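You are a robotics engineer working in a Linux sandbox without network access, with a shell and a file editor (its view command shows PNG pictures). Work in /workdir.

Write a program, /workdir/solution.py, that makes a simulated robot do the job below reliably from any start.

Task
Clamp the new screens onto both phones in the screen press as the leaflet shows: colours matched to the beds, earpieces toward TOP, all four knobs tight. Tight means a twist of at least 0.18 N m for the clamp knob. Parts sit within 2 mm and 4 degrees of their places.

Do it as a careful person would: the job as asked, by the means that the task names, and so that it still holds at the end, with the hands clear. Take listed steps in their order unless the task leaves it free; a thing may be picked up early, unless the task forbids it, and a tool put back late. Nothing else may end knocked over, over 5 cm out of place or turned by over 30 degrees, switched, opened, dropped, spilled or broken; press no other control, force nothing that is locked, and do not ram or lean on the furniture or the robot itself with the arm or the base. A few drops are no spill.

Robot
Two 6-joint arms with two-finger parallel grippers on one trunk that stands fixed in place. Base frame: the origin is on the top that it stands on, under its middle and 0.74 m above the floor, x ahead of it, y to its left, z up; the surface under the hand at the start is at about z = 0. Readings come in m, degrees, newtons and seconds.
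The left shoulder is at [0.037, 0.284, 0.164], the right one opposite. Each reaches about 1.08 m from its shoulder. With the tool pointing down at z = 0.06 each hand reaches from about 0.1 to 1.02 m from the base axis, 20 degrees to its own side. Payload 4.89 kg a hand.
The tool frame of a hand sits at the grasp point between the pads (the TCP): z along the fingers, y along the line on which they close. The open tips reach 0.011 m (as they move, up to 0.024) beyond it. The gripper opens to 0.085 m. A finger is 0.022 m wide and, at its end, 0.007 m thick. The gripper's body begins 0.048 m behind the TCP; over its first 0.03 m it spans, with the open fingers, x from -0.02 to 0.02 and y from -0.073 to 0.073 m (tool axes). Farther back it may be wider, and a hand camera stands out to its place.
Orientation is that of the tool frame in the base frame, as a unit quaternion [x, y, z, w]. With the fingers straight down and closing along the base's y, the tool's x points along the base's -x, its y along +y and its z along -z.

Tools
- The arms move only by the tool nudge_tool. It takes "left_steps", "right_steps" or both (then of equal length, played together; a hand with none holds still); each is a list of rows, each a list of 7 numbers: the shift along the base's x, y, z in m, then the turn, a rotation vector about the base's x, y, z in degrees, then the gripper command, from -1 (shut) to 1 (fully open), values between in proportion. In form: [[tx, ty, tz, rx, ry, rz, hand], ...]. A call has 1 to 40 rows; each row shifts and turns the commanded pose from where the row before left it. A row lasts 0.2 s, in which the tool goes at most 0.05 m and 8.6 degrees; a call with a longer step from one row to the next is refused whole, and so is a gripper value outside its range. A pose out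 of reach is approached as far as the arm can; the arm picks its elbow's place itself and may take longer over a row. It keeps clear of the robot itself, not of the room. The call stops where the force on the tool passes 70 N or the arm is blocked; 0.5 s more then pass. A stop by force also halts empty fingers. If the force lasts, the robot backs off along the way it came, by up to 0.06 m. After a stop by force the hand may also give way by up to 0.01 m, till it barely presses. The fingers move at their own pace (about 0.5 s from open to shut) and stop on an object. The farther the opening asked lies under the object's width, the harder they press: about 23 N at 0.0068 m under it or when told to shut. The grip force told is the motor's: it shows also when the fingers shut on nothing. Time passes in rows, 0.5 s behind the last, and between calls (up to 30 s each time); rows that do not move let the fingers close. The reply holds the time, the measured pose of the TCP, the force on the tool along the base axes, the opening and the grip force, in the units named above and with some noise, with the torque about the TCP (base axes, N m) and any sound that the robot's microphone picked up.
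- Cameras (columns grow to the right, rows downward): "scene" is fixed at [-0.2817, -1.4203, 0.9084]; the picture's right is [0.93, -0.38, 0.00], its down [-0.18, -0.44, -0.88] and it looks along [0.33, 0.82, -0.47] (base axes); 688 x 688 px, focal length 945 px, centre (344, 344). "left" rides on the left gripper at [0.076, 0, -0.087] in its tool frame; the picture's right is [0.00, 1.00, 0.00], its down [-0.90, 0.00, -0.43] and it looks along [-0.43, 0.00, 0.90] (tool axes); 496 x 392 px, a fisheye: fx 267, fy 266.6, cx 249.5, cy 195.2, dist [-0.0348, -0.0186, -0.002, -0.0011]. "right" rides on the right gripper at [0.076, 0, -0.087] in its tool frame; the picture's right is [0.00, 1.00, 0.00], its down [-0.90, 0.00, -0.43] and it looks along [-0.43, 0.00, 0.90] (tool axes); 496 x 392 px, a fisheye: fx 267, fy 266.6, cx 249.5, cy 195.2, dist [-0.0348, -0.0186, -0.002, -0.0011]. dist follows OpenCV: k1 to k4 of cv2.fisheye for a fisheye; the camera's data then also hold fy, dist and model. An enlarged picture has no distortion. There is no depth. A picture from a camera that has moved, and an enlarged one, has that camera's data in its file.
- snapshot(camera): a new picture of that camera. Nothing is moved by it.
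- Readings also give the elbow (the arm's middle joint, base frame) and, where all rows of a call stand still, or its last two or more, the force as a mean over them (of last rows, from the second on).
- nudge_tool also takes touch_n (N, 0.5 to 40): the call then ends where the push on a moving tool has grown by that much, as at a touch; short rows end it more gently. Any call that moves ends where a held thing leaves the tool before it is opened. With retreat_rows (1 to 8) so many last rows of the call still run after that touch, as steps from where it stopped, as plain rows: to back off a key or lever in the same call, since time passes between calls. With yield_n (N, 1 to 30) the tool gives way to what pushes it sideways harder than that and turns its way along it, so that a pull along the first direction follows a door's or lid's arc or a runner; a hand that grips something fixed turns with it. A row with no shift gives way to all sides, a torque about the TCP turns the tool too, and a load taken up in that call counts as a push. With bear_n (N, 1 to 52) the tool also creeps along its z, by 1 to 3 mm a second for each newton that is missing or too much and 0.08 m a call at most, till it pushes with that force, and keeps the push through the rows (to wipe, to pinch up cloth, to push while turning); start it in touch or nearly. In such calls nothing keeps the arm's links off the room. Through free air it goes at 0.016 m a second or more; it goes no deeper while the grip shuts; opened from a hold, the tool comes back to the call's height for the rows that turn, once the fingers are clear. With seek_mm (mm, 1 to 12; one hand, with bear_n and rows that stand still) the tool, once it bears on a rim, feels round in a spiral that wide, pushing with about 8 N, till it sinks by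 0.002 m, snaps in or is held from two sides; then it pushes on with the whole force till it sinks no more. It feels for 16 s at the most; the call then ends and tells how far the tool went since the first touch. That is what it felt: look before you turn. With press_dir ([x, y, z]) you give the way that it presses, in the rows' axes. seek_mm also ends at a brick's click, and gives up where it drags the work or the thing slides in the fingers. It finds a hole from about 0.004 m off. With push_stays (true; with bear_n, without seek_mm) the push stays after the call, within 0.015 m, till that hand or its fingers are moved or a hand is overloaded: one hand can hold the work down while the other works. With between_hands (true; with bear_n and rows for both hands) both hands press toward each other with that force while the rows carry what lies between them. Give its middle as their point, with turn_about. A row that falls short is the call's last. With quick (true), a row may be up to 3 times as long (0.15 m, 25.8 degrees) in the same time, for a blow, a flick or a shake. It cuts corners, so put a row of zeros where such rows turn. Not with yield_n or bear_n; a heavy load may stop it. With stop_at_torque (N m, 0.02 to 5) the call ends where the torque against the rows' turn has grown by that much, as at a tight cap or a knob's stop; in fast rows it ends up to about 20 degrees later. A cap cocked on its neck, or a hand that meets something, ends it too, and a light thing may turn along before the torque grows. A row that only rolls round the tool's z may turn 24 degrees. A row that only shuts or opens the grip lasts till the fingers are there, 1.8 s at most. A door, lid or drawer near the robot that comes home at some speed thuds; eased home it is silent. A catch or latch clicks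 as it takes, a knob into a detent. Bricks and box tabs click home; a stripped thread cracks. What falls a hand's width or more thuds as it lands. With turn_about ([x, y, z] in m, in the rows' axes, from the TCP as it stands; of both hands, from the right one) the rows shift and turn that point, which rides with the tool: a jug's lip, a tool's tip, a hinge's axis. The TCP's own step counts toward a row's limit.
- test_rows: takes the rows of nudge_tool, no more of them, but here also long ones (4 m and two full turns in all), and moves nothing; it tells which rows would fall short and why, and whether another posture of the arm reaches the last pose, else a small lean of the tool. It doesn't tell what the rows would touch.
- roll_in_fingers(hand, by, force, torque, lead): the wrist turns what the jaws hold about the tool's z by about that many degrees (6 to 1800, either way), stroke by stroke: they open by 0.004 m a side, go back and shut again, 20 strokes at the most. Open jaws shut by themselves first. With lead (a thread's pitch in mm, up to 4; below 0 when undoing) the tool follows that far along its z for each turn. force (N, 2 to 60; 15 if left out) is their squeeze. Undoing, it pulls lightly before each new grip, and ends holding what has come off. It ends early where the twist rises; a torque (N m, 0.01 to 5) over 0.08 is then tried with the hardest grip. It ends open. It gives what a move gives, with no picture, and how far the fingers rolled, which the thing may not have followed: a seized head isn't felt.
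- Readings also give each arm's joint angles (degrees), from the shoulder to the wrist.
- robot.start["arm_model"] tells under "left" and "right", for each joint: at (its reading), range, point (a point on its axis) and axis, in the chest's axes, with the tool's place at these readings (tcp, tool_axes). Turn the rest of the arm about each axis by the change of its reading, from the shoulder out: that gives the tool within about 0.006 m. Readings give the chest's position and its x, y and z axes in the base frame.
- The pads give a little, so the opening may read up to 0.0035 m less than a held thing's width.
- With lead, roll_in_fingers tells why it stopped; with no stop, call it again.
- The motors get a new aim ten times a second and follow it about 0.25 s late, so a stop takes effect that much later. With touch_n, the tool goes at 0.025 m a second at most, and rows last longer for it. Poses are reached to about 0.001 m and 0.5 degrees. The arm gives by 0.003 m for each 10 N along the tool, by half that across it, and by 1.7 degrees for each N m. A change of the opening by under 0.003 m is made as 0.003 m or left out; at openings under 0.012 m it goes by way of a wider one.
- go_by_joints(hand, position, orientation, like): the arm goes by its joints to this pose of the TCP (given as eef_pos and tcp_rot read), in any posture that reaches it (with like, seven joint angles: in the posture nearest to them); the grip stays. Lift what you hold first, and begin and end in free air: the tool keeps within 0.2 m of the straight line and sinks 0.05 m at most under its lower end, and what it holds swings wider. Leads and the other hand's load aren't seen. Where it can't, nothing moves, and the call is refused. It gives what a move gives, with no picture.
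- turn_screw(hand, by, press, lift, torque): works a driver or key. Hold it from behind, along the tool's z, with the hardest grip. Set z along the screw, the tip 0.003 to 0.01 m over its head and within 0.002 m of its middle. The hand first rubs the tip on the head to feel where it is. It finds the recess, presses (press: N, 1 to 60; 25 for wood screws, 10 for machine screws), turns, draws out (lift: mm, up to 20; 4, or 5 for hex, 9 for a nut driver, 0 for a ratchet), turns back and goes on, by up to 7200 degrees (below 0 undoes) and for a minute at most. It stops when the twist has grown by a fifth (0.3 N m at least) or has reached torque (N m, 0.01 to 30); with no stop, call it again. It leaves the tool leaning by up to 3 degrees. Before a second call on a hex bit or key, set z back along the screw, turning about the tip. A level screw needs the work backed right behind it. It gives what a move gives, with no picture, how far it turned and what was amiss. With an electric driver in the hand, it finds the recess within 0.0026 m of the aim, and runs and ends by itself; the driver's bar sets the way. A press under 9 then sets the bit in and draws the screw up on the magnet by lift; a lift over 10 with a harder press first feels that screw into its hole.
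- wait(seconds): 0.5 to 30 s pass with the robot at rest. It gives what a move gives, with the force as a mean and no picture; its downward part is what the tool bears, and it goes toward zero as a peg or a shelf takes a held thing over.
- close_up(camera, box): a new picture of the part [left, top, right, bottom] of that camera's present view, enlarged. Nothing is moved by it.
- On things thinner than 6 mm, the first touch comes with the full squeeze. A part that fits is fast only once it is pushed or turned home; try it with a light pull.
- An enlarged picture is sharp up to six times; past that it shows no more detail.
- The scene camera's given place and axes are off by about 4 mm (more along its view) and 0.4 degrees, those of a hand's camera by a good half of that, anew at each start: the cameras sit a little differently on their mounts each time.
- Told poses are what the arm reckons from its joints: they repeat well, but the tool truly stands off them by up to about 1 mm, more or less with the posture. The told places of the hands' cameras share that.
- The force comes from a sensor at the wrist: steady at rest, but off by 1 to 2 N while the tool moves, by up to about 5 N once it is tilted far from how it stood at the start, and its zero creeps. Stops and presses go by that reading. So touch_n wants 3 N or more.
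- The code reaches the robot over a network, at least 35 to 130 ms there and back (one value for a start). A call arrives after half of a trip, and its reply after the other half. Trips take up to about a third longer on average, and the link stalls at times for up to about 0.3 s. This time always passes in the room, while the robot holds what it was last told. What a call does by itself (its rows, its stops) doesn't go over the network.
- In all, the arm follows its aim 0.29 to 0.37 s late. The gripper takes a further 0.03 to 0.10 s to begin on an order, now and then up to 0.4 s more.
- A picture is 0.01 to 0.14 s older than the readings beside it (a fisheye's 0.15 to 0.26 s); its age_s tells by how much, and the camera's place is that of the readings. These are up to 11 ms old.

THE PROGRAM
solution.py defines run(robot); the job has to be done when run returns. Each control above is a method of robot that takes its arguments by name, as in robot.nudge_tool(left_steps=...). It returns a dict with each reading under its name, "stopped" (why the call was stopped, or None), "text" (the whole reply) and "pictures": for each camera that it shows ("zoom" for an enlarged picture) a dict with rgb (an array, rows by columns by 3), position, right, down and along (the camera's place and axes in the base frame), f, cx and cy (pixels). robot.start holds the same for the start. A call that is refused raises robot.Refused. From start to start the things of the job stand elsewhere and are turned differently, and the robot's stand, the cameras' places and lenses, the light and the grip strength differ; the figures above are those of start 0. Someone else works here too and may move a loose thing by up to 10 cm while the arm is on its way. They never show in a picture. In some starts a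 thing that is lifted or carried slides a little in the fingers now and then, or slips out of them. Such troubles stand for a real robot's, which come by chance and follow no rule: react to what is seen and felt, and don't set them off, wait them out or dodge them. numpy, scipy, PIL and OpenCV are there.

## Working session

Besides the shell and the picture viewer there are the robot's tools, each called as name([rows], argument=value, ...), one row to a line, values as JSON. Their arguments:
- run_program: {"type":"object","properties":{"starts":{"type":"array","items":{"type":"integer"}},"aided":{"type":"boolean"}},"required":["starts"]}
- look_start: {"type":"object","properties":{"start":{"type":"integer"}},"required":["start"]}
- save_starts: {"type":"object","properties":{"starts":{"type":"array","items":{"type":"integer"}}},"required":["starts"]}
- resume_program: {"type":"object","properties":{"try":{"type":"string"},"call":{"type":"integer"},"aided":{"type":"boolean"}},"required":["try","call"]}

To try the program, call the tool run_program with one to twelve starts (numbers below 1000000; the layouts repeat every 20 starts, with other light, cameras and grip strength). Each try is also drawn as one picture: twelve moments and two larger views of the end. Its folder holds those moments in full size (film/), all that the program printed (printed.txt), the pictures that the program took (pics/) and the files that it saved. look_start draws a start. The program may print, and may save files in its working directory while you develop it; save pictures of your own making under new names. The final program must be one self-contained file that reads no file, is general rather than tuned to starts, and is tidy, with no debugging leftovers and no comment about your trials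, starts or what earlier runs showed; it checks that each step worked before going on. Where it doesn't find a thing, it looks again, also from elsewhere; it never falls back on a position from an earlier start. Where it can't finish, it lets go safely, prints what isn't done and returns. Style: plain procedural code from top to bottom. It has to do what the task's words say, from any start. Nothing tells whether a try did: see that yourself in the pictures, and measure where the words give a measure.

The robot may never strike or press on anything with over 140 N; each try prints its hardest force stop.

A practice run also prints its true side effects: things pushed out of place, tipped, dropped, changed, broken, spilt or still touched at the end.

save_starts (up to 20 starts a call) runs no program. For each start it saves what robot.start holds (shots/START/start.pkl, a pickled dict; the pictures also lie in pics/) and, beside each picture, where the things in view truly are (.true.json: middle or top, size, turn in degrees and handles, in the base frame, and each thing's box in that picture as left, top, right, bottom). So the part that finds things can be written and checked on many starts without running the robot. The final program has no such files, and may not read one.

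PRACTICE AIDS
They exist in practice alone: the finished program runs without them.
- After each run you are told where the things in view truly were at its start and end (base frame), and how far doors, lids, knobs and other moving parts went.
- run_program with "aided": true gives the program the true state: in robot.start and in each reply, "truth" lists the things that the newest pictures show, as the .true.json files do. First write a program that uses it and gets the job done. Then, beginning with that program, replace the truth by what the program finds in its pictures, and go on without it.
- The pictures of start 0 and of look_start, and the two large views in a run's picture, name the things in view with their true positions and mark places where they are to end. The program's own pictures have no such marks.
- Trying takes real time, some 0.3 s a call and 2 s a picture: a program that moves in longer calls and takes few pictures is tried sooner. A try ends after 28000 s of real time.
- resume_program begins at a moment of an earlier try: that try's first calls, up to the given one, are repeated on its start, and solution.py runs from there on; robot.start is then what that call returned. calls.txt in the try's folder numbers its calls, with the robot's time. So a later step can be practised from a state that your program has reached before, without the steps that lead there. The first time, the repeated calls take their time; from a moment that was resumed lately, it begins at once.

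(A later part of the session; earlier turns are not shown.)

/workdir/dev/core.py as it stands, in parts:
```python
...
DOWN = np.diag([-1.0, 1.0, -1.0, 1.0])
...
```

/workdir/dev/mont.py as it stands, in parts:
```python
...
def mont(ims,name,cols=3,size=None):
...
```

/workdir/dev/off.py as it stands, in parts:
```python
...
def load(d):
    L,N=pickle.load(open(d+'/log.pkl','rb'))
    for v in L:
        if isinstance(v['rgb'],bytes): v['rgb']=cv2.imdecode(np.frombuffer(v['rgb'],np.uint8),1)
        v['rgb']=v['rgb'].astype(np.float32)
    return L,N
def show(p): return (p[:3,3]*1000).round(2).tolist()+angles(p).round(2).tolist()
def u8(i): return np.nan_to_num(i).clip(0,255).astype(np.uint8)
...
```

```bash
cd /workdir; cat dev/core.py
```

```text
import cv2
import numpy as np
from scipy.ndimage import gaussian_filter1d
from scipy.optimize import least_squares
from scipy.spatial.transform import Rotation

HANDS = ("left", "right")
SIDE = {"left": 1, "right": -1}
OTHER = {"left": "right", "right": "left"}
WRIST_BACK, WRIST_ASIDE = 0.242, 0.134
FULL_OPEN = 0.085
BED_Y, BED_Z, STUD_X, STUD_TOP = 0.046, 0.016, 0.084, 0.062
NOW = {}

def wrap(a): return (a + 180) % 360 - 180
def frame(x=0.0, y=0.0, z=0.0, yaw=0.0, pitch=0.0, roll=0.0):
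    pose = np.eye(4)
    pose[:3, :3] = Rotation.from_euler("ZYX", [yaw, pitch, roll], degrees=True).as_matrix()
    pose[:3, 3] = x, y, z
    return pose
DOWN = np.diag([-1.0, 1.0, -1.0, 1.0])
def small(v):
    pose = np.eye(4)
    pose[:3, :3] = Rotation.from_rotvec(v[3:6], degrees=True).as_matrix()
    pose[:3, 3] = np.asarray(v[:3]) / 1000
    return pose
def apply(pose, points): return np.asarray(points) @ pose[:3, :3].T + pose[:3, 3]
def angles(pose): return Rotation.from_matrix(pose[:3, :3]).as_euler("ZYX", degrees=True)
def raised(pose, dz): return frame(z=dz) @ pose
inv = np.linalg.inv

def note(reply):
    NOW.update({k: v for k, v in reply.items() if k.startswith(HANDS) or k in ('truth','clock')})
    return reply
def tool(hand):
    pose = np.eye(4)
    pose[:3, :3] = Rotation.from_quat(NOW[hand + "_tcp_rot"]).as_matrix()
    pose[:3, 3] = NOW[hand + "_eef_pos"]
    return pose
def rows_through(hand, poses, step, turn=8.0):
    rows, last = [], NOW["aim"][hand]
    for pose in poses:
        shift = pose[:3, 3] - last[:3, 3]
        spin = Rotation.from_matrix(pose[:3, :3] @ last[:3, :3].T).as_rotvec(degrees=True)
        n = int(max(1, np.ceil(np.linalg.norm(shift) / step), np.ceil(np.linalg.norm(spin) / turn)))
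        rows += [[*map(float, shift / n), *map(float, spin / n), NOW["grip"][hand]]] * n
        last = pose
    return rows
def still(hand, n): return [[0, 0, 0, 0, 0, 0, NOW["grip"][hand]]] * n
def play(robot, hand, rows, **options):
    for i in range(0, len(rows), 40):
        reply = note(robot.nudge_tool(**{hand + "_steps": rows[i:i + 40]}, **options))
        aim = NOW["aim"][hand].copy()
        for row in rows[i:i + 40]:
            aim[:3, :3] = Rotation.from_rotvec(row[3:6], degrees=True).as_matrix() @ aim[:3, :3]
            aim[:3, 3] += row[:3]
        NOW["aim"][hand] = aim
        if reply["stopped"] or "bear_n" in options or gap(aim, tool(hand))[0] > 0.004:
            NOW["aim"][hand] = tool(hand)
        if reply["stopped"]:
            print('STOPPED', reply['stopped'])
            break
    return reply
def move(robot, hand, poses, step=0.04):
    return play(robot, hand, rows_through(hand, poses, step) + still(hand, 2))
def gap(a, b):
    d = inv(a) @ b
    return np.linalg.norm(d[:3, 3]), np.degrees(Rotation.from_matrix(d[:3, :3]).magnitude())
def set_grip(robot, hand, opening):
    NOW["grip"][hand] = float(np.clip(2 * opening / FULL_OPEN - 1, -1, 1))
    return play(robot, hand, still(hand, 3))

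def to_polar(hand, pose):
    wrist = pose[:3, 3] - WRIST_BACK * pose[:3, 2]
    dx, dy = wrist[:2] - NOW["base"][hand]
    out = np.sqrt(max(dx * dx + dy * dy - WRIST_ASIDE ** 2, 0))
    swing = np.degrees(np.arctan2(dy, dx) + SIDE[hand] * np.arctan2(WRIST_ASIDE, out))
    yaw, pitch, roll = angles(pose @ DOWN)
    return np.array([swing, out, wrist[2], wrap(yaw - swing), pitch, roll])
def from_polar(hand, polar):
    swing, out, height, twist, pitch, roll = polar
    wrist = apply(frame(*NOW["base"][hand], 0, swing), [out, -SIDE[hand] * WRIST_ASIDE, height])
    return frame(*wrist, swing + twist, pitch, roll) @ DOWN @ frame(z=WRIST_BACK)
def arc(hand, start, end, step=0.04, turn=7.5):
    a, b = to_polar(hand, start), to_polar(hand, end)
    d = np.abs(b - a)
    length = np.linalg.norm([np.radians(d[0]) * (max(a[1], b[1]) + 0.05), d[1], d[2]])
    n = int(max(1, np.ceil(length / step), np.ceil(np.linalg.norm([abs(b[0] + b[3] - a[0] - a[3]), d[4], d[5]]) / turn)))
    return [from_polar(hand, a + (b - a) * k / n) for k in range(1, n)] + [end]
def parked(hand): return from_polar(hand, [-60 * SIDE[hand], 0.27, 0.94, 0, 0, 0])
def ready(hand): return from_polar(hand, [-35 * SIDE[hand], 0.36, 0.56, 0, 0, 0])
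def park(robot, hand):
    here = tool(hand)
    up = raised(here, max(0, 0.15 - here[2, 3]))
    move(robot, hand, [up] + arc(hand, up, ready(hand)) + arc(hand, ready(hand), parked(hand)), 0.05)
def use(robot, hand):
    if NOW["active"] == hand: return
    if NOW["active"]: park(robot, NOW["active"])
    move(robot, hand, arc(hand, tool(hand), ready(hand)), 0.05)
    NOW["active"] = hand
def travel(robot, hand, goal, height=0.12, step=0.04):
    here = NOW["aim"][hand]
    a = raised(here, max(0, height - here[2, 3])); b = raised(goal, max(0, height - goal[2, 3]))
    return move(robot, hand, [a] + arc(hand, a, b, step) + [goal], 0.05)

def camera_pose(picture):
    pose = np.eye(4)
    pose[:3, :3] = Rotation.from_matrix(np.c_[picture["right"], picture["down"], picture["along"]]).as_matrix()
    pose[:3, 3] = picture["position"]
    return pose
def project(view, points):
    local = apply(inv(view["pose"]), points)
    x, y, z = local[..., 0], local[..., 1], local[..., 2]
    if "dist" in view:
        r = np.hypot(x, y) + 1e-12
        t = np.minimum(np.arctan2(r, z), 1.4)
        scale = t * np.polyval([*view["dist"][::-1], 1], t * t) / r
    else:
        scale = 1 / np.maximum(z, 1e-6)
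    return np.stack([view["cx"] + view["f"] * scale * x, view["cy"] + view.get("fy", view["f"]) * scale * y], -1)
LOG = []
def as_view(hand, picture, tag=''):
    told = camera_pose(picture)
    v = dict(picture, told=told, pose=told @ NOW["mount_fix"][hand], hand=hand, tool=tool(hand), tag=tag, truth=NOW.get('truth'), clock=NOW.get('clock'), width=NOW[hand+'_grip_width'])
    LOG.append(v)
    return v
def snapshot(robot, hand, tag=''):
    return as_view(hand, note(robot.snapshot(camera=hand))["pictures"][hand], tag)
def close_up(robot, hand, points, tag=''):
    lens = dict(NOW["lens"][hand], pose=tool(hand) @ NOW["mount"][hand])
    uv = project(lens, points)
    height, width = lens["rgb"].shape[:2]
    lo = np.clip(uv.min(0) - 6, 0, [width - 40, height - 40]); hi = np.clip(uv.max(0) + 6, lo + 30, [width, height])
    return as_view(hand, note(robot.close_up(camera=hand, box=[int(v) for v in (*lo, *hi)]))["pictures"]["zoom"], tag)
def sample(image, uv):
    return cv2.remap(image, uv[..., 0].astype(np.float32), uv[..., 1].astype(np.float32), cv2.INTER_LINEAR)

def rectangle(x, y, z, length, width, corner, spacing=0.003):
    rows = []
    for s in (-1, 1):
        rows += [(x + t, y + s * width / 2, z, 0, s, 0) for t in np.linspace(-1, 1, int((length - 2*corner) / spacing) + 2) * (length / 2 - corner)]
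        rows += [(x + s * length / 2, y + t, z, s, 0, 0) for t in np.linspace(-1, 1, int((width - 2*corner) / spacing * 2) + 2) * (width / 2 - corner)]
    return np.array(rows, float)
def circle(x, y, z, radius, n=24):
    return np.array([(x + radius * np.cos(a), y + radius * np.sin(a), z, np.cos(a), np.sin(a), 0) for a in np.arange(n) * 2 * np.pi / n])

def find_edges(view, pose, outline, reach):
    """Per outline point: whether an edge lies within reach, its pixel, its normal in the picture (1/m)."""
    points, normals = apply(pose, outline[:, :3]), outline[:, 3:6] @ pose[:3, :3].T
    uv = project(view, points)
    across = (project(view, points + 1e-4 * normals) - uv) / 1e-4
    along = project(view, points + 1e-4 * np.cross(pose[:3, 2], normals)) - uv
    normal = np.c_[along[:, 1], -along[:, 0]] / np.linalg.norm(along, axis=1)[:, None]
    scale = np.abs((across * normal).sum(1))
    offsets = np.arange(-reach - 0.001, reach + 0.00101, 0.00005)
    image = cv2.GaussianBlur(view["rgb"].astype(np.float32), (0, 0), 0.7)
    profile = sample(image, uv[:, None] + across[:, None] * offsets[:, None])
    slope = np.linalg.norm(gaussian_filter1d(profile, 4, axis=1, order=1), axis=2)[:, 20:-20]
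    offsets = offsets[20:-20]
    best = (slope * (1 - 0.5 * (offsets / reach) ** 2)).argmax(1)
    for _ in range(6):
        i = np.arange(len(best)); 
        best = best + (slope[i, np.minimum(best + 1, len(offsets) - 1)] > slope[i, best]) - (slope[i, np.maximum(best - 1, 0)] > slope[i, best])
    strength = slope[np.arange(len(best)), best] / 0.00005 / scale
    inside = (uv > 4).all(1) & (uv < np.array(image.shape[1::-1]) - 5).all(1)
    good = inside & (strength > 4) & (best > 0) & (best < len(offsets) - 1)
    return good, uv + across * offsets[best][:, None], normal / scale[:, None]

def press_outline():
    return np.vstack([rectangle(0, s * BED_Y, BED_Z, *size, 0.006, 0.005) for s in (-1, 1) for size in ((0.112, 0.048), (0.088, 0.034))])
def calibrate(views, press):
    outline = press_outline()
    x = np.zeros(10)
    def state(x): return press @ small([*x[6:9], 0, 0, x[9]]), [dict(v, pose=v["told"] @ small(x[:6])) for v in views]
    for reach in (0.005, 0.003, 0.0015, 0.001):
        pose, seen = state(x)
        edges = [find_edges(v, pose, outline, reach) for v in seen]
        def misfit(x):
            pose, seen = state(x)
            return [1000 * ((project(v, apply(pose, outline[:, :3])) - uv) * n).sum(1)[good] for v, (good, uv, n) in zip(seen, edges)]
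        prior = np.array([2, 2, 2, 0.3, 0.3, 0.3, 50, 50, 0.1, 20])
        x = least_squares(lambda x: np.r_[np.concatenate(misfit(x)), 0.2 * x / prior], x, loss="cauchy", f_scale=reach * 200).x
    print('calib', x.round(2), [(round(float(np.median(abs(r))), 2), len(r)) for r in misfit(x)])
    return small(x[:6]), state(x)[0]
def corners(pose, length, width, z=0.0):
    return apply(pose, [(a * length / 2, b * width / 2, z) for a in (-1, 0, 1) for b in (-1, 0, 1)])
def measure_press(robot, hand, press):
    views = []
    swing = to_polar(hand, press @ DOWN)[0]
    for twist, back, z, tilt in ((0, 0, 0.26, 0), (-150, 0, 0.14, 0), (-75, 0, 0.14, 0), (75, 0, 0.14, 0), (150, 0, 0.14, 0), (None, -0.07, 0.14, 25), (None, 0, 0.14, 0)):
        yaw = angles(press)[0] if twist is None else swing + twist
        travel(robot, hand, frame(*press[:2, 3], z, yaw) @ frame(-back, pitch=tilt) @ DOWN)
        views.append(close_up(robot, hand, corners(press, 0.125, 0.15, BED_Z), 'calib'))
    NOW["mount_fix"][hand], NOW["press"][hand] = calibrate(views, press)
def begin(robot):
    NOW.clear()
    note(robot.start)
    NOW.update(aim={h: tool(h) for h in HANDS}, grip={h: 1.0 for h in HANDS}, active=None, press={}, mount_fix={h: np.eye(4) for h in HANDS},
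               base={h: np.array(robot.start["arm_model"][h]["point"][0][:2]) for h in HANDS},
               lens={h: robot.start["pictures"][h] for h in HANDS},
               mount={h: inv(tool(h)) @ camera_pose(robot.start["pictures"][h]) for h in HANDS})
    for h in HANDS:
        here = tool(h); up = raised(here, 0.42 - here[2, 3])
        move(robot, h, [up] + arc(h, up, parked(h)), 0.05)
import pickle
def dump(): pickle.dump((LOG, {k: v for k, v in NOW.items()}), open('log.pkl', 'wb'))
def err(hand, goal): 
    t = tool(hand); return ((t[:3, 3] - goal[:3, 3]) * 1000).round(2), Rotation.from_matrix(t[:3,:3] @ goal[:3,:3].T).as_rotvec(degrees=True).round(2)

def fit(view, pose, outline, sigma, reaches):
    x = np.zeros(6)
    for reach in reaches:
        good, uv, n = find_edges(view, pose @ small(x), outline, reach)
        def misfit(x): return 1000 * ((project(view, apply(pose @ small(x), outline[:, :3])) - uv) * n).sum(1)[good]
        x = least_squares(lambda x: np.r_[misfit(x), 0.2 * x / sigma], x, loss="cauchy", f_scale=reach * 200).x
    return pose @ small(x), (np.abs(misfit(x)) < 0.5).sum() / len(outline)
def settle(robot, hand, goal):
    for _ in range(4):
        miss = goal[:3, 3] - tool(hand)[:3, 3]
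        if np.linalg.norm(miss[:2]) < 0.0003: break
        move(robot, hand, [frame(*(0.7 * miss)) @ NOW["aim"][hand]])
def show(p): return (p[:3,3]*1000).round(2).tolist()+angles(p).round(2).tolist()
def tip(w):
    return 0.011 + 0.05715 * (np.sqrt(1 - (w / 2 / 0.05715 - 0.087) ** 2) - 0.754)
```

```bash
cd /workdir; python3 - <<'E'
import pickle,numpy as np
s=pickle.load(open('shots/0/start.pkl','rb'))
print(s.keys())
for h in ('left','right'):
    print(h,s['arm_model'][h])
print({k:(v if k!='rgb' else v.shape) for k,v in s['pictures']['left'].items()})
L=pickle.load(open('dev/layouts.pkl','rb'))
for t in L[1]: print(t)
E
cat runs/012_start1/printed.txt | head -60; cat dev/drawlay.py; ls pics | head -80
```

```text
dict_keys(['stopped', 'text', 'clock', 'left_eef_pos', 'left_tcp_rot', 'left_ft_force', 'left_ft_torque', 'left_grip_width', 'left_grip_force', 'left_joint angles', 'left_elbow', 'right_eef_pos', 'right_tcp_rot', 'right_ft_force', 'right_ft_torque', 'right_grip_width', 'right_grip_force', 'right_joint angles', 'right_elbow', 'chest position', 'chest axes', 'pictures', 'arm_model'])
left {'at': [9.66, 0.02, 0.0, 93.09, 93.13, 89.96, 9.68], 'range': [[-170.0, 170.0], [-95.0, 112.0], [0.0, 0.0], [2.0, 164.0], [-66.0, 273.0], [-170.0, 170.0], [-175.0, 175.0]], 'point': [[0.06, 0.42, 0.0], [0.0368, 0.284, 0.0], [0.0368, 0.284, 0.0], [0.059, 0.4131, 0.425], [0.4449, 0.3474, 0.4038], [0.4235, 0.2222, 0.4038], [0.5221, 0.2053, 0.3038]], 'axis': [[0.0, 0.0, -1.0], [0.1678, 0.9858, 0.0], [0.0, 0.0, 0.0], [0.1678, 0.9858, 0.0], [-0.1678, -0.9858, 0.0], [0.9858, -0.1678, 0.0004], [-0.0002, 0.0008, 1.0]], 'slides': [False, False, False, False, False, False, False], 'tcp': [0.5222, 0.2052, 0.1618], 'tool_axes': [[-1.0, -0.0003, -0.0002], [-0.0003, 1.0, -0.0008], [0.0002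, -0.0008, -1.0]]}
right {'at': [6.99, 11.34, 0.0, 79.11, 90.38, 90.01, 6.96], 'range': [[-170.0, 170.0], [-95.0, 112.0], [0.0, 0.0], [2.0, 164.0], [-66.0, 273.0], [-170.0, 170.0], [-175.0, 175.0]], 'point': [[0.06, -0.42, 0.0], [0.0432, -0.283, 0.0], [0.0432, -0.283, 0.0], [0.1421, -0.4029, 0.4167], [0.5312, -0.3552, 0.4136], [0.5157, -0.2291, 0.4136], [0.6148, -0.217, 0.3135]], 'axis': [[0.0, 0.0, 1.0], [-0.1216, 0.9926, 0.0], [0.0, 0.0, 0.0], [-0.1216, 0.9926, 0.0], [0.1216, -0.9926, 0.0], [-0.9926, -0.1216, 0.0013], [-0.0013, -0.0004, -1.0]], 'slides': [False, False, False, False, False, False, False], 'tcp': [0.6147, -0.2171, 0.1715], 'tool_axes': [[-1.0, -0.0004, 0.0013], [-0.0004, 1.0, -0.0004], [-0.0013, -0.0004, -1.0]]}
{'position': array([0.4461, 0.2058, 0.4128]), 'right': array([-2.e-04,  1.e+00, -9.e-04]), 'down': array([9.036e-01, 5.000e-04, 4.285e-01]), 'along': array([ 4.285e-01, -6.000e-04, -9.036e-01]), 'f': 267.0, 'cx': 249.5, 'cy': 195.2, 'fy': 266.6, 'dist': array([-0.0348, -0.0186, -0.002 , -0.0011]), 'model': 'fisheye', 'age_s': 0.179, 'rgb': (392, 496, 3)}
{'name': 'white phone body', 'centre': [0.209, 0.283, 0.015], 'size': [0.057, 0.124, 0.008], 'yaw': -83.0, 'tilt': 0, 'foot_top_z': [0.011, 0.019], 'box': [440, -27, 481, 20]}
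{'name': 'white phone screen', 'centre': [0.198, 0.37, 0.012], 'size': [0.057, 0.124, 0.003], 'yaw': -83.0, 'tilt': 0, 'foot_top_z': [0.011, 0.014]}
{'name': 'rubber pad', 'centre': [0.364, 0.303, 0.013], 'size': [0.057, 0.124, 0.004], 'yaw': -83.0, 'tilt': 0, 'foot_top_z': [0.011, 0.015], 'box': [448, 2, 506, 87]}
{'name': 'pressure plate', 'centre': [0.352, 0.391, 0.014], 'size': [0.057, 0.124, 0.006], 'yaw': -83.0, 'tilt': 0, 'foot_top_z': [0.011, 0.017], 'box': [469, 16, 511, 87]}
{'name': 'clamp bar', 'centre': [0.236, 0.556, 0.005], 'size': [0.016, 0.19, 0.01], 'yaw': -152.0, 'tilt': 0, 'foot_top_z': [0.0, 0.01]}
{'name': 'black phone body', 'centre': [0.271, -0.047, 0.015], 'size': [0.057, 0.124, 0.008], 'yaw': -84.0, 'tilt': 0, 'foot_top_z': [0.011, 0.019], 'box': [309, -77, 380, -15]}
{'name': 'black phone screen', 'centre': [0.281, -0.135, 0.012], 'size': [0.057, 0.124, 0.003], 'yaw': -84.0, 'tilt': 0, 'foot_top_z': [0.011, 0.014], 'box': [266, -78, 318, -25]}
{'name': 'rubber pad', 'centre': [0.426, -0.03, 0.013], 'size': [0.057, 0.124, 0.004], 'yaw': -84.0, 'tilt': 0, 'foot_top_z': [0.011, 0.015], 'box': [329, -16, 389, 64]}
{'name': 'pressure plate', 'centre': [0.436, -0.117, 0.014], 'size': [0.057, 0.124, 0.006], 'yaw': -84.0, 'tilt': 0, 'foot_top_z': [0.011, 0.017], 'box': [280, -18, 330, 60]}
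{'name': 'clamp bar', 'centre': [0.539, -0.34, 0.005], 'size': [0.016, 0.19, 0.01], 'yaw': -46.0, 'tilt': 0, 'foot_top_z': [0.0, 0.01], 'box': [104, 36, 210, 136]}
{'name': 'clamp knob', 'centre': [0.32, 0.578, 0.01], 'size': [0.028, 0.028, 0.02], 'yaw': -170.0, 'tilt': 0, 'foot_top_z': [0.0, 0.021]}
{'name': 'clamp knob', 'centre': [0.486, 0.459, 0.01], 'size': [0.028, 0.028, 0.02], 'yaw': -92.0, 'tilt': 0, 'foot_top_z': [0.0, 0.021], 'box': [504, 101, 515, 119]}
{'name': 'clamp knob', 'centre': [0.23, -0.235, 0.01], 'size': [0.028, 0.028, 0.02], 'yaw': -95.0, 'tilt': 0, 'foot_top_z': [0.0, 0.021], 'box': [216, -80, 237, -68]}
{'name': 'clamp knob', 'centre': [0.402, -0.372, 0.01], 'size': [0.028, 0.028, 0.02], 'yaw': 55.0, 'tilt': 0, 'foot_top_z': [0.0, 0.021], 'box': [126, -1, 151, 21]}
{'name': 'press leaflet', 'centre': [0.639, 0.177, 0.133], 'size': [0.42, 0.193, 0.265], 'yaw': -88.0, 'tilt': 0, 'foot_top_z': [0.0, 0.265], 'box': [336, 82, 523, 298]}
{'name': 'ribbed screen rest', 'centre': [0.281, 0.337, 0.006], 'size': [0.176, 0.296, 0.011], 'yaw': -83.0, 'tilt': 0, 'foot_top_z': [0.0, 0.011], 'box': [408, -46, 514, 97]}
STOPPED stopped in row 9 (right hand): the force on the tool changed by as much as was asked; the commanded pose now lies on the row's line, as far along as the tool got
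  z [284.9  88.6  96.6] [0.  0.9 0.1] 0.0276 21.8 [-0.9, 1.5, -0.5] [0.0, 0.02, 0.0] stopped in row 9 (right hand): the force on the tool changed by as much as was asked; the commanded pose now lies on the row's line, as far along as the tool got 461.7
   {'stopped in row 9 (right hand)': "the force on the tool changed by as much as was asked; the commanded pose now lies on the row's line, as far along as the tool got"}
    {'name': 'clamp knob', 'centre': [0.285, 0.089, 0.071], 'size': [0.028, 0.028, 0.02], 'yaw': 55.0, 'tilt': 1, 'foot_top_z': [0.061, 0.082]}
  z [284.8  89.   88.4] [0.  0.9 0.2] 0.0276 21.4 [-3.2, 3.8, 1.2] [0.01, 0.04, -0.01] None 463.2
   {}
    {'name': 'clamp knob', 'centre': [0.284, 0.089, 0.063], 'size': [0.028, 0.028, 0.02], 'yaw': 54.0, 'tilt': 0, 'foot_top_z': [0.052, 0.073]}
clock: 463.2
left_eef_pos: [0.0793, 0.1196, 0.6998]
left_tcp_rot: [0.499, 0.866, -0.003, 0.001]
left_ft_force: [0.7, -0.4, 0.4]
left_mean force: [0.68, -0.45, 0.5]
left_ft_torque: [0.07, 0.1, 0.0]
left_grip_width: 0.0665
left_grip_force: 0.1
left_joint angles: [59.8, -0.5, 0.0, 26.5, 26.3, 89.8, -0.1]
left_elbow: [0.0519, 0.4201, 0.589]
right_eef_pos: [0.2848, 0.089, 0.0884]
right_tcp_rot: [0.0, 1.0, 0.002, -0.008]
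right_ft_force: [-3.2, 3.8, 1.2]
right_mean force: [-1.54, 1.87, 0.61]
right_ft_torque: [0.01, 0.04, -0.01]
right_grip_width: 0.0276
right_grip_force: 21.4
right_joint angles: [51.9, 17.7, 0.0, 109.7, 126.9, 89.1, 51.8]
right_elbow: [0.1341, -0.314, 0.5689]
right joints allow a turn about the tool's z of: [120.0, -220.0]
chest position: [-0.0, 0.0001, 0.164]
chest axes: [[1.0, 0.0, 0.0], [0.0, 1.0, 0.0], [0.0, 0.0, 1.0]]
  z [284.8  88.8  88.3] [-29.8   1.1   0.1] 0.0276 21.2 [-5.3, 0.5, 5.9] [0.06, 0.13, 0.01] None 464.8
   {}
    {'name': 'clamp knob', 'centre': [0.284, 0.089, 0.063], 'size': [0.028, 0.028, 0.02], 'yaw': 24.0, 'tilt': 0, 'foot_top_z': [0.052, 0.073]}
  z [284.7  88.7  88.2] [-59.6   1.2  -0.3] 0.0276 21.7 [-5.6, 1.2, 5.3] [-0.02, 0.11, 0.0] None 466.3
   {}
    {'name': 'clamp knob', 'centre': [0.284, 0.089, 0.062], 'size': [0.028, 0.028, 0.02], 'yaw': -6.0, 'tilt': 0, 'foot_top_z': [0.052, 0.073]}
  z [284.5  88.6  88.1] [-89.7   0.9  -0.4] 0.0276 21.6 [-5.2, 1.0, 5.7] [-0.01, 0.11, 0.02] None 467.9
   {}
    {'name': 'clamp knob', 'centre': [0.284, 0.089, 0.062], 'size': [0.028, 0.028, 0.02], 'yaw': -36.0, 'tilt': 0, 'foot_top_z': [0.052, 0.073]}
  z [284.3  88.7  88. ] [-119.5    0.6   -0.3] 0.0276 21.6 [-4.1, 0.3, 5.4] [0.08, 0.17, 0.04] None 469.4
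   {}
    {'name': 'clamp knob', 'centre': [0.284, 0.089, 0.062], 'size': [0.028, 0.028, 0.02], 'yaw': -66.0, 'tilt': 0, 'foot_top_z': [0.052, 0.073]}
  z [284.3  88.7  87.9] [-122.9    0.6   -0.3] 0.0276 22.4 [-4.5, -0.1, 5.0] [0.05, 0.06, 0.03] None 470.4
   {}
    {'name': 'clamp knob', 'centre': [0.284, 0.089, 0.062], 'size': [0.028, 0.028, 0.02], 'yaw': -70.0, 'tilt': 0, 'foot_top_z': [0.052, 0.073]}
  z [284.3  88.7  87.9] [-122.9    0.6   -0.3] 0.0276 21.4 [-4.4, 0.2, 5.1] [0.02, 0.08, 0.01] None 471.4
   {}
    {'name': 'clamp knob', 'centre': [0.284, 0.089, 0.062], 'size': [0.028, 0.028, 0.02], 'yaw': -70.0, 'tilt': 0, 'foot_top_z': [0.052, 0.073]}
  z [283.9  89.1  86.4] [56.7 -0.6 -0.1] 0.042 0.2 [0.0, -0.7, 0.1] [0.09, 0.01, -0.01] None 509.8
   {'fingers rolled': 360.0, 'strokes': 4}
    {'name': 'clamp knob', 'centre': [0.284, 0.089, 0.061], 'size': [0.028, 0.028, 0.02], 'yaw': -71.0, 'tilt': 0, 'foot_top_z': [0.051, 0.072]}
clock: 509.8
left_eef_pos: [0.0793, 0.1196, 0.6998]
left_tcp_rot: [0.499, 0.866, -0.003, 0.001]
left_ft_force: [0.6, -0.5, 0.6]
left_mean force: [0.71, -0.43, 0.49]
left_ft_torque: [0.09, 0.08, -0.01]
left_grip_width: 0.0665
left_grip_force: 0.0
left_joint angles: [59.8, -0.5, 0.0, 26.5, 26.3, 89.8, -0.1]
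left_elbow: [0.0519, 0.4201, 0.589]
import pickle,cv2,numpy as np,sys
sys.path.insert(0,'dev'); from mont import mont
L=pickle.load(open('dev/layouts.pkl','rb'))
ims=[]
col={'white phone body':(255,255,255),'white phone screen':(200,200,255),'black phone body':(0,0,0),'black phone screen':(60,60,120),'rubber pad':(255,80,40),'pressure plate':(170,170,170),'clamp bar':(255,200,0),'clamp knob':(0,0,0),'press leaflet':(255,0,255),'ribbed screen rest':(0,120,255)}
S=330
def px(x,y): return (int((0.75-y)*S),int((0.8-x)*S))
for k in range(20):
    im=np.full((int(0.9*S),int(1.4*S),3),(70,140,90),np.uint8)
    for t in L[k]:
        a=np.radians(t['yaw']); c,s=np.cos(a),np.sin(a)
        w,l=t['size'][:2]
        P=[px(t['centre'][0]+c*i*w/2-s*j*l/2,t['centre'][1]+s*i*w/2+c*j*l/2) for i,j in((-1,-1),(1,-1),(1,1),(-1,1))]
        if t['name'] in('press leaflet','ribbed screen rest'): cv2.polylines(im,[np.array(P)],True,col[t['name']],1)
        else: cv2.fillPoly(im,[np.array(P)],col.get(t['name'],(255,0,0)))
    for y in(-.42,.42): cv2.circle(im,px(0.06,y),int(0.095*S),(40,40,40),1)
    cv2.circle(im,px(0,0),int(0.05*S),(40,40,40),1)
    cv2.putText(im,str(k),(5,20),0,0.7,(255,255,0),2)
    ims.append(im)
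mont(ims,'a',4)
a.png
b.png
m.png
m0.png
m1.png
m2.png
m3.png
m4.png
```

View /workdir/start0/pics/000_scene.png

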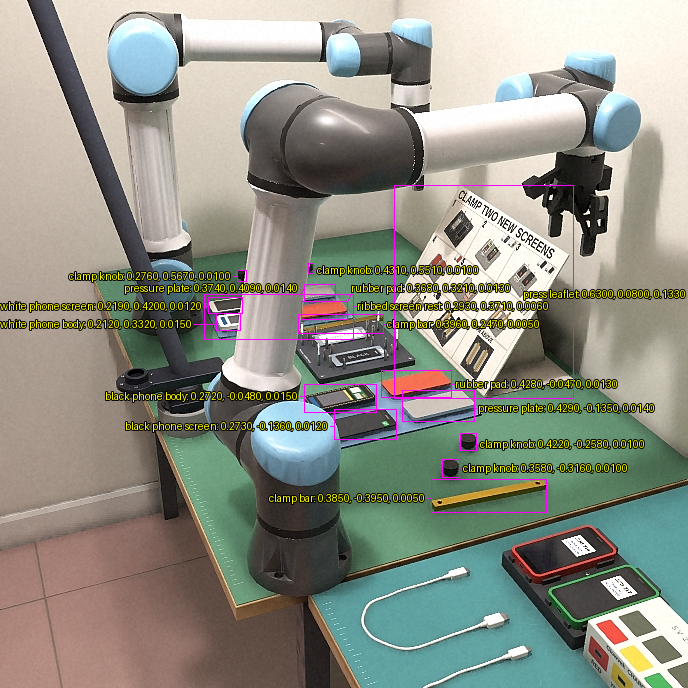

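```bash
cd /workdir; python3 dev/drawlay.py; python3 - <<'E'
import pickle,numpy as np
L=pickle.load(open('dev/layouts.pkl','rb'))
for k in range(20):
    s=''
    for t in L[k]:
        if t['name'] in('press leaflet','ribbed screen rest'): continue
        x,y=t['centre'][:2]
        r=min(np.hypot(x-.06,y-.42),np.hypot(x-.06,y+.42))
        if r<0.27: s+=f" {t['name'].split()[-1]}({x:.3f},{y:.3f},{t['yaw']+90:.0f}) r={r:.2f};"
    print(k,s)
E
```

```text
0  body(0.212,0.332,-4) r=0.18; screen(0.219,0.420,-4) r=0.16; knob(0.276,0.567,219) r=0.26;
1  body(0.209,0.283,7) r=0.20; screen(0.198,0.370,7) r=0.15; bar(0.236,0.556,-62) r=0.22; knob(0.230,-0.235,-5) r=0.25;
2  body(0.211,0.199,-6) r=0.27; screen(0.220,0.287,-6) r=0.21; knob(0.247,0.380,-75) r=0.19; knob(0.266,-0.323,201) r=0.23;
3  screen(0.190,0.242,-8) r=0.22; body(0.096,-0.172,-10) r=0.25; screen(0.080,-0.258,-10) r=0.16; plate(0.234,-0.287,-10) r=0.22; bar(0.283,-0.462,93) r=0.23; knob(0.285,0.494,-61) r=0.24; knob(0.224,-0.421,-82) r=0.16;
4  body(0.231,0.241,6) r=0.25; screen(0.221,0.329,6) r=0.18; bar(0.211,-0.311,-11) r=0.19; knob(0.232,0.439,73) r=0.17;
5  body(0.235,0.238,12) r=0.25; screen(0.217,0.324,12) r=0.18; knob(0.233,0.474,-17) r=0.18;
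6  body(0.274,0.284,8) r=0.25; screen(0.262,0.371,8) r=0.21; bar(0.185,0.517,2) r=0.16; knob(0.175,-0.259,16) r=0.20;
7  body(0.165,0.223,-3) r=0.22; screen(0.170,0.311,-3) r=0.15; knob(0.232,0.397,-61) r=0.17;
8  body(0.230,0.300,-6) r=0.21; screen(0.239,0.387,-6) r=0.18; knob(0.259,0.525,175) r=0.23;
9  screen(0.135,0.205,15) r=0.23; bar(0.287,0.371,174) r=0.23; screen(0.189,-0.245,-1) r=0.22; bar(0.236,-0.376,1) r=0.18; knob(0.273,0.454,222) r=0.22;
10  body(0.266,0.304,-1) r=0.24; screen(0.267,0.392,-1) r=0.21; bar(0.157,0.544,209) r=0.16; knob(0.283,0.534,2) r=0.25; knob(0.323,-0.367,258) r=0.27;
11  body(0.228,0.303,6) r=0.20; screen(0.219,0.390,6) r=0.16;
12  body(0.133,0.197,8) r=0.23; screen(0.121,0.284,8) r=0.15; plate(0.275,0.306,8) r=0.24; bar(0.256,0.526,-62) r=0.22; screen(0.136,-0.230,6) r=0.20; bar(0.219,-0.469,189) r=0.17; knob(0.145,0.516,100) r=0.13; knob(-0.001,-0.251,-67) r=0.18;
13  body(0.292,0.321,-2) r=0.25; screen(0.295,0.409,-2) r=0.24; knob(0.175,0.469,248) r=0.13;
14  body(0.233,0.292,-2) r=0.22; screen(0.236,0.380,-2) r=0.18; bar(0.312,-0.326,128) r=0.27;
15  body(0.235,0.304,7) r=0.21; screen(0.225,0.392,7) r=0.17;
16  body(0.265,0.327,-13) r=0.23; screen(0.286,0.412,-13) r=0.23; knob(0.194,-0.338,-43) r=0.16;
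17  body(0.217,0.303,6) r=0.20; screen(0.207,0.391,6) r=0.15; bar(0.281,-0.318,-40) r=0.24;
18  body(0.216,0.274,-5) r=0.21; screen(0.223,0.361,-5) r=0.17; knob(0.235,-0.304,29) r=0.21;
19  body(0.226,-0.283,13) r=0.22; screen(0.246,-0.369,13) r=0.19; knob(0.136,0.309,-34) r=0.13; knob(0.307,-0.528,61) r=0.27;
```

View /workdir/pics/a.png

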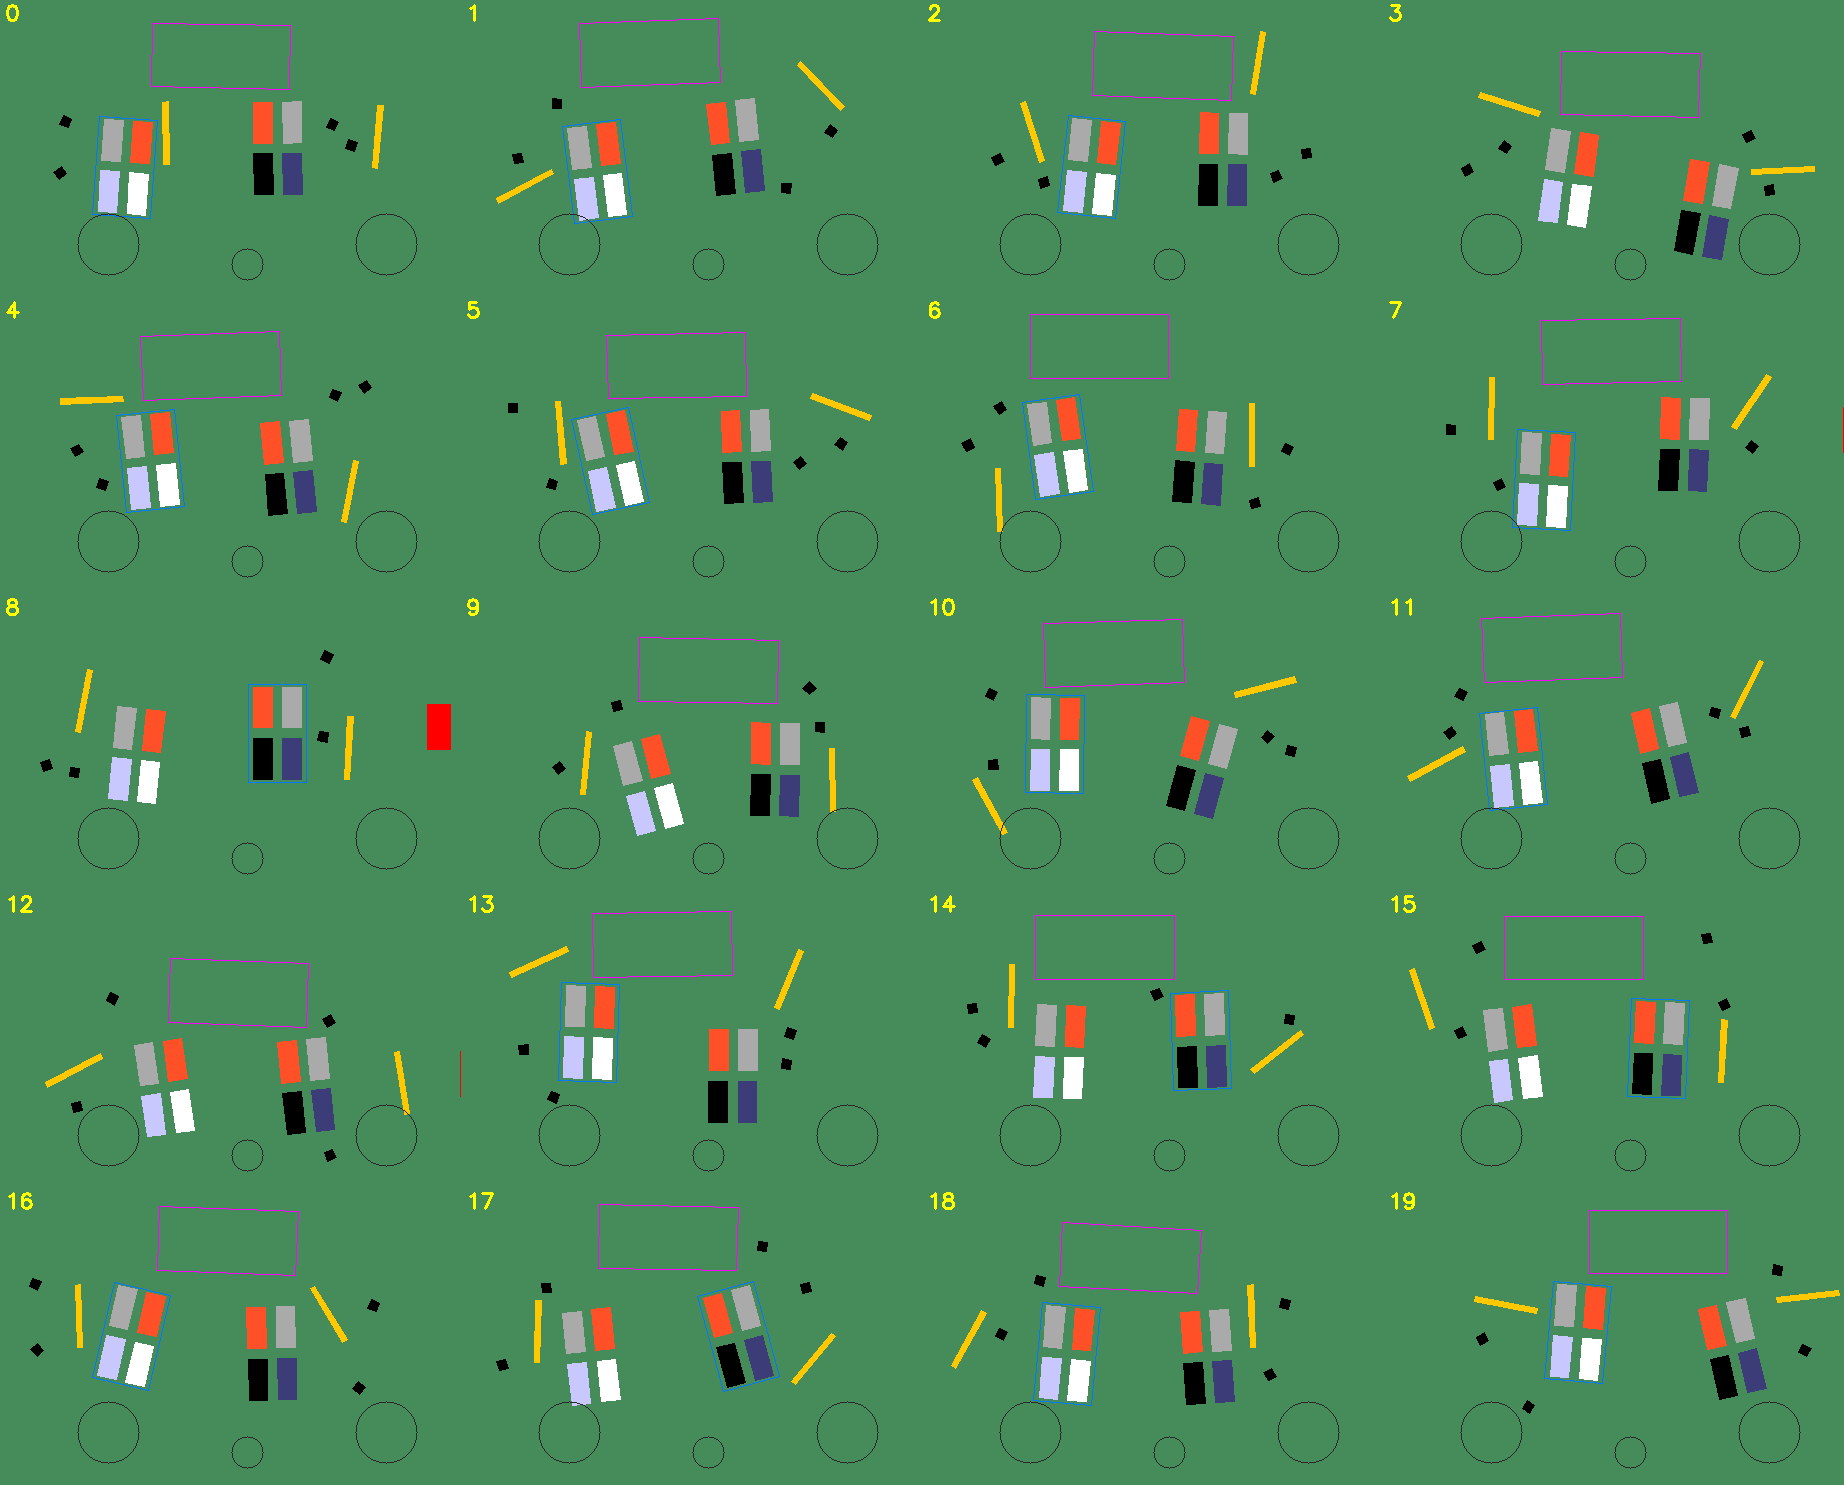

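```bash
cd /workdir; ls runs/007_start1 runs/011_start1; cat > dev/t5.py <<'E'
from off import *
ims=[]
for d in ('runs/007_start1','runs/011_start1'):
    L,N=load(d)
    for i,v in enumerate(L):
        print(i,v['tag'],v['hand'],v['rgb'].shape,round(v['f']),show(v['tool']@DOWN),v['width'])
        if v['tag']!='calib': ims.append(u8(v['rgb']))
    print(N.keys())
mont(ims[:12]+ims[32:44],'a',6,(320,260))
E
python3 dev/t5.py; cat dev/mont.py
```

```text
runs/007_start1:
calls.txt
film
film.png
log.pkl
pics
printed.txt
solution.py

runs/011_start1:
calls.txt
film
film.png
log.pkl
pics
printed.txt
solution.py
0 calib left (496, 496, 3) 733 [368.9, 135.4, 259.1, -24.01, 0.05, 0.22] 0.0852
1 calib left (496, 496, 3) 585 [369.0, 135.0, 139.3, -174.04, 0.01, -0.23] 0.0852
2 calib left (496, 496, 3) 602 [369.0, 134.9, 139.2, -99.24, 0.06, -0.25] 0.0852
3 calib left (496, 496, 3) 464 [369.1, 134.8, 138.9, 50.93, 0.0, 0.0] 0.0852
4 calib left (496, 496, 3) 469 [369.0, 135.5, 138.8, 125.74, 0.0, 0.0] 0.0852
5 calib left (496, 496, 3) 661 [438.7, 135.4, 139.5, 0.03, 24.96, 0.12] 0.0852
6 calib left (496, 496, 3) 594 [368.3, 135.0, 139.4, 0.0, 0.0, -0.23] 0.0852
7 calib right (496, 496, 3) 708 [369.3, 135.1, 259.2, 48.52, 0.2, -0.16] 0.0852
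8 calib right (496, 496, 3) 590 [369.4, 135.2, 139.1, -101.45, -0.18, -0.15] 0.0852
9 calib right (496, 496, 3) 480 [369.2, 135.3, 139.2, -26.35, -0.22, 0.05] 0.0852
10 calib right (496, 496, 3) 477 [369.1, 135.0, 139.2, 123.69, -0.2, 0.11] 0.0852
11 calib right (496, 496, 3) 511 [369.0, 135.2, 138.9, -161.36, 0.0, 0.0] 0.0852
12 calib right (496, 496, 3) 664 [439.0, 135.1, 139.3, -0.12, 24.82, -0.03] 0.0852
13 calib right (496, 496, 3) 598 [369.2, 134.7, 139.4, -0.11, 0.23, 0.11] 0.0852
14 hover right (496, 496, 3) 591 [222.4, 284.9, 100.3, 6.88, -0.24, 0.1] 0.0701
15 held right (496, 496, 3) 430 [223.9, 283.5, 99.9, 7.8, -0.22, -0.13] 0.0571
16 held2 right (496, 496, 3) 428 [383.6, 181.7, 85.9, 0.22, 2.75, -0.22] 0.0571
17 placed right (496, 496, 3) 554 [383.8, 180.5, 105.5, 0.23, 2.98, 0.12] 0.0665
18 hover right (496, 496, 3) 590 [284.6, -46.0, 100.0, 5.85, -0.1, -0.23] 0.0703
19 held right (496, 496, 3) 435 [288.5, -46.3, 91.0, 6.77, -0.46, -0.03] 0.0569
20 held2 right (496, 496, 3) 438 [383.5, 87.4, 87.5, -0.49, 3.32, -1.16] 0.0569
21 placed right (496, 496, 3) 564 [383.8, 86.9, 108.0, -0.94, 3.78, -0.72] 0.066
22 hover right (496, 496, 3) 604 [184.0, 367.0, 100.4, -173.0, 0.1, 0.24] 0.0701
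23 held right (496, 496, 3) 483 [184.7, 367.0, 98.4, -171.98, 0.11, 0.12] 0.0
24 held2 right (496, 496, 3) 489 [354.8, 179.7, 107.8, -179.31, -0.34, 0.11] 0.0
25 placed right (496, 496, 3) 633 [344.2, 179.9, 134.4, -179.4, 12.74, 0.18] 0.0665
26 hover right (496, 496, 3) 604 [294.3, -133.3, 100.1, 5.84, 0.0, 0.0] 0.0703
27 held right (496, 496, 3) 443 [295.7, -134.6, 99.0, 6.88, 0.12, -0.11] 0.0571
28 held2 right (496, 496, 3) 444 [382.6, 89.0, 92.1, 0.57, -0.13, 2.63] 0.0571
29 placed right (496, 496, 3) 559 [382.5, 88.1, 113.1, 0.58, 0.33, 2.52] 0.066
30 hover right (496, 496, 3) 605 [377.3, 305.3, 100.0, 7.0, 0.24, -0.1] 0.0701
31 held right (496, 496, 3) 444 [378.1, 303.2, 100.1, 7.8, 0.56, 0.27] 0.0571
32 held2 right (496, 496, 3) 446 [380.7, 180.4, 96.3, -0.22, 1.03, 1.26] 0.0571
33 placed right (496, 496, 3) 561 [380.8, 181.0, 116.1, -0.22, 0.46, 1.26] 0.066
34 hover right (496, 496, 3) 603 [439.7, -28.0, 101.1, 5.85, -0.1, -0.35] 0.0701
35 held right (496, 496, 3) 441 [440.6, -29.5, 100.5, 6.77, -0.21, -0.36] 0.0084
36 held2 right (496, 496, 3) 451 [380.9, 86.1, 90.5, -1.39, -8.49, 0.1] 0.0
37 placed right (496, 496, 3) 506 [379.1, 84.5, 106.5, 0.04, -12.63, -0.35] 0.066
38 hover left (496, 496, 3) 594 [365.2, 392.7, 99.3, 7.0, -0.21, -0.24] 0.0703
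39 held left (496, 496, 3) 437 [367.2, 392.5, 99.1, 7.22, -0.21, -0.24] 0.0569
40 held2 left (496, 496, 3) 435 [382.6, 181.3, 98.6, 0.23, -0.11, -0.34] 0.0569
41 placed left (496, 496, 3) 547 [382.6, 180.9, 118.4, 0.23, -0.46, -0.23] 0.0665
42 hover right (496, 496, 3) 590 [449.4, -117.2, 98.3, 5.96, 0.6, -0.54] 0.0708
43 held right (496, 496, 3) 431 [450.3, -119.0, 98.1, 6.88, 0.26, -0.44] 0.0571
44 held2 right (496, 496, 3) 439 [388.5, 82.0, 103.6, 0.78, 12.3, -1.3] 0.0571
45 placed right (496, 496, 3) 579 [388.6, 83.7, 124.4, 0.37, 10.91, -1.0] 0.0665
dict_keys(['clock', 'left_eef_pos', 'left_tcp_rot', 'left_ft_force', 'left_ft_torque', 'left_grip_width', 'left_grip_force', 'left_joint angles', 'left_elbow', 'right_eef_pos', 'right_tcp_rot', 'right_ft_force', 'right_ft_torque', 'right_grip_width', 'right_grip_force', 'right_joint angles', 'right_elbow', 'truth', 'aim', 'grip', 'active', 'press', 'mount_fix', 'base', 'lens', 'mount', 'left_mean force', 'right_mean force', "left joints allow a turn about the tool's z of", "right joints allow a turn about the tool's z of", 'right hand out of reach, approached as far as the arm can'])
0 barhover right (496, 496, 3) 518 [539.0, -339.7, 145.6, 44.05, -0.11, -0.04] 0.0401
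1 barend right (496, 496, 3) 1775 [539.0, -339.7, 145.6, 44.05, -0.11, -0.04] 0.0401
2 barheld right (496, 496, 3) 319 [538.4, -342.5, 100.8, 44.56, -3.7, -0.03] 0.0161
3 barheld2 right (496, 496, 3) 319 [369.9, 87.1, 103.7, 0.34, -0.23, -0.12] 0.0161
4 barheld2end right (496, 496, 3) 850 [369.9, 87.1, 103.7, 0.34, -0.23, -0.12] 0.0161
5 barheld3end right (496, 496, 3) 850 [369.9, 86.8, 95.8, 0.34, -0.23, -0.12] 0.0161
6 bardown right (496, 496, 3) 850 [370.0, 86.8, 87.1, 0.34, -0.57, -0.12] 0.0161
7 placed right (496, 496, 3) 507 [369.9, 87.3, 163.1, 0.34, 0.23, -0.23] 0.0305
8 knobhover right (496, 496, 3) 1489 [402.0, -371.7, 92.4, -0.23, 0.46, -0.0] 0.0504
9 knobside right (496, 496, 3) 1210 [372.3, -372.4, 60.4, 0.05, 35.28, -0.22] 0.0504
10 knobtop right (496, 496, 3) 1029 [472.3, -371.7, 70.7, -0.0, 0.34, -0.11] 0.0504
11 knobheld right (496, 496, 3) 954 [401.9, -372.0, 112.6, -0.0, 0.34, -0.11] 0.0281
12 knobover right (496, 496, 3) 893 [285.6, 86.1, 102.5, 0.0, 0.8, 0.0] 0.0281
13 knobon right (496, 496, 3) 893 [285.7, 86.1, 94.9, 0.0, 0.8, 0.0] 0.0281
dict_keys(['clock', 'left_eef_pos', 'left_tcp_rot', 'left_ft_force', 'left_ft_torque', 'left_grip_width', 'left_grip_force', 'left_joint angles', 'left_elbow', 'right_eef_pos', 'right_tcp_rot', 'right_ft_force', 'right_ft_torque', 'right_grip_width', 'right_grip_force', 'right_joint angles', 'right_elbow', 'truth', 'aim', 'grip', 'active', 'press', 'mount_fix', 'base', 'lens', 'mount', 'left_mean force', 'right_mean force', "left joints allow a turn about the tool's z of", "right joints allow a turn about the tool's z of", 'right hand out of reach, approached as far as the arm can'])
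import cv2,numpy as np
def mont(ims,name,cols=3,size=None):
    if size: ims=[cv2.resize(i,(size,int(size*i.shape[0]/i.shape[1])),interpolation=cv2.INTER_AREA) for i in ims]
    ims=[cv2.cvtColor(i,cv2.COLOR_GRAY2RGB) if i.ndim==2 else i for i in ims]
    H=max(i.shape[0] for i in ims); W=max(i.shape[1] for i in ims)
    rows=(len(ims)+cols-1)//cols
    o=np.zeros((rows*H,cols*W,3),np.uint8)
    for k,i in enumerate(ims): o[k//cols*H:k//cols*H+i.shape[0],k%cols*W:k%cols*W+i.shape[1]]=i
    cv2.imwrite('/workdir/pics/'+name+'.png',o[...,::-1])Traceback (most recent call last):
  File "/workdir/dev/t5.py", line 9, in <module>
    mont(ims[:12]+ims[32:44],'a',6,(320,260))
    ~~~~^^^^^^^^^^^^^^^^^^^^^^^^^^^^^^^^^^^^^
  File "/workdir/dev/mont.py", line 3, in mont
    if size: ims=[cv2.resize(i,(size,int(size*i.shape[0]/i.shape[1])),interpolation=cv2.INTER_AREA) for i in ims]
                                         ~~~~~~~~~~~~~~~^~~~~~~~~~~
TypeError: unsupported operand type(s) for /: 'tuple' and 'int'
```

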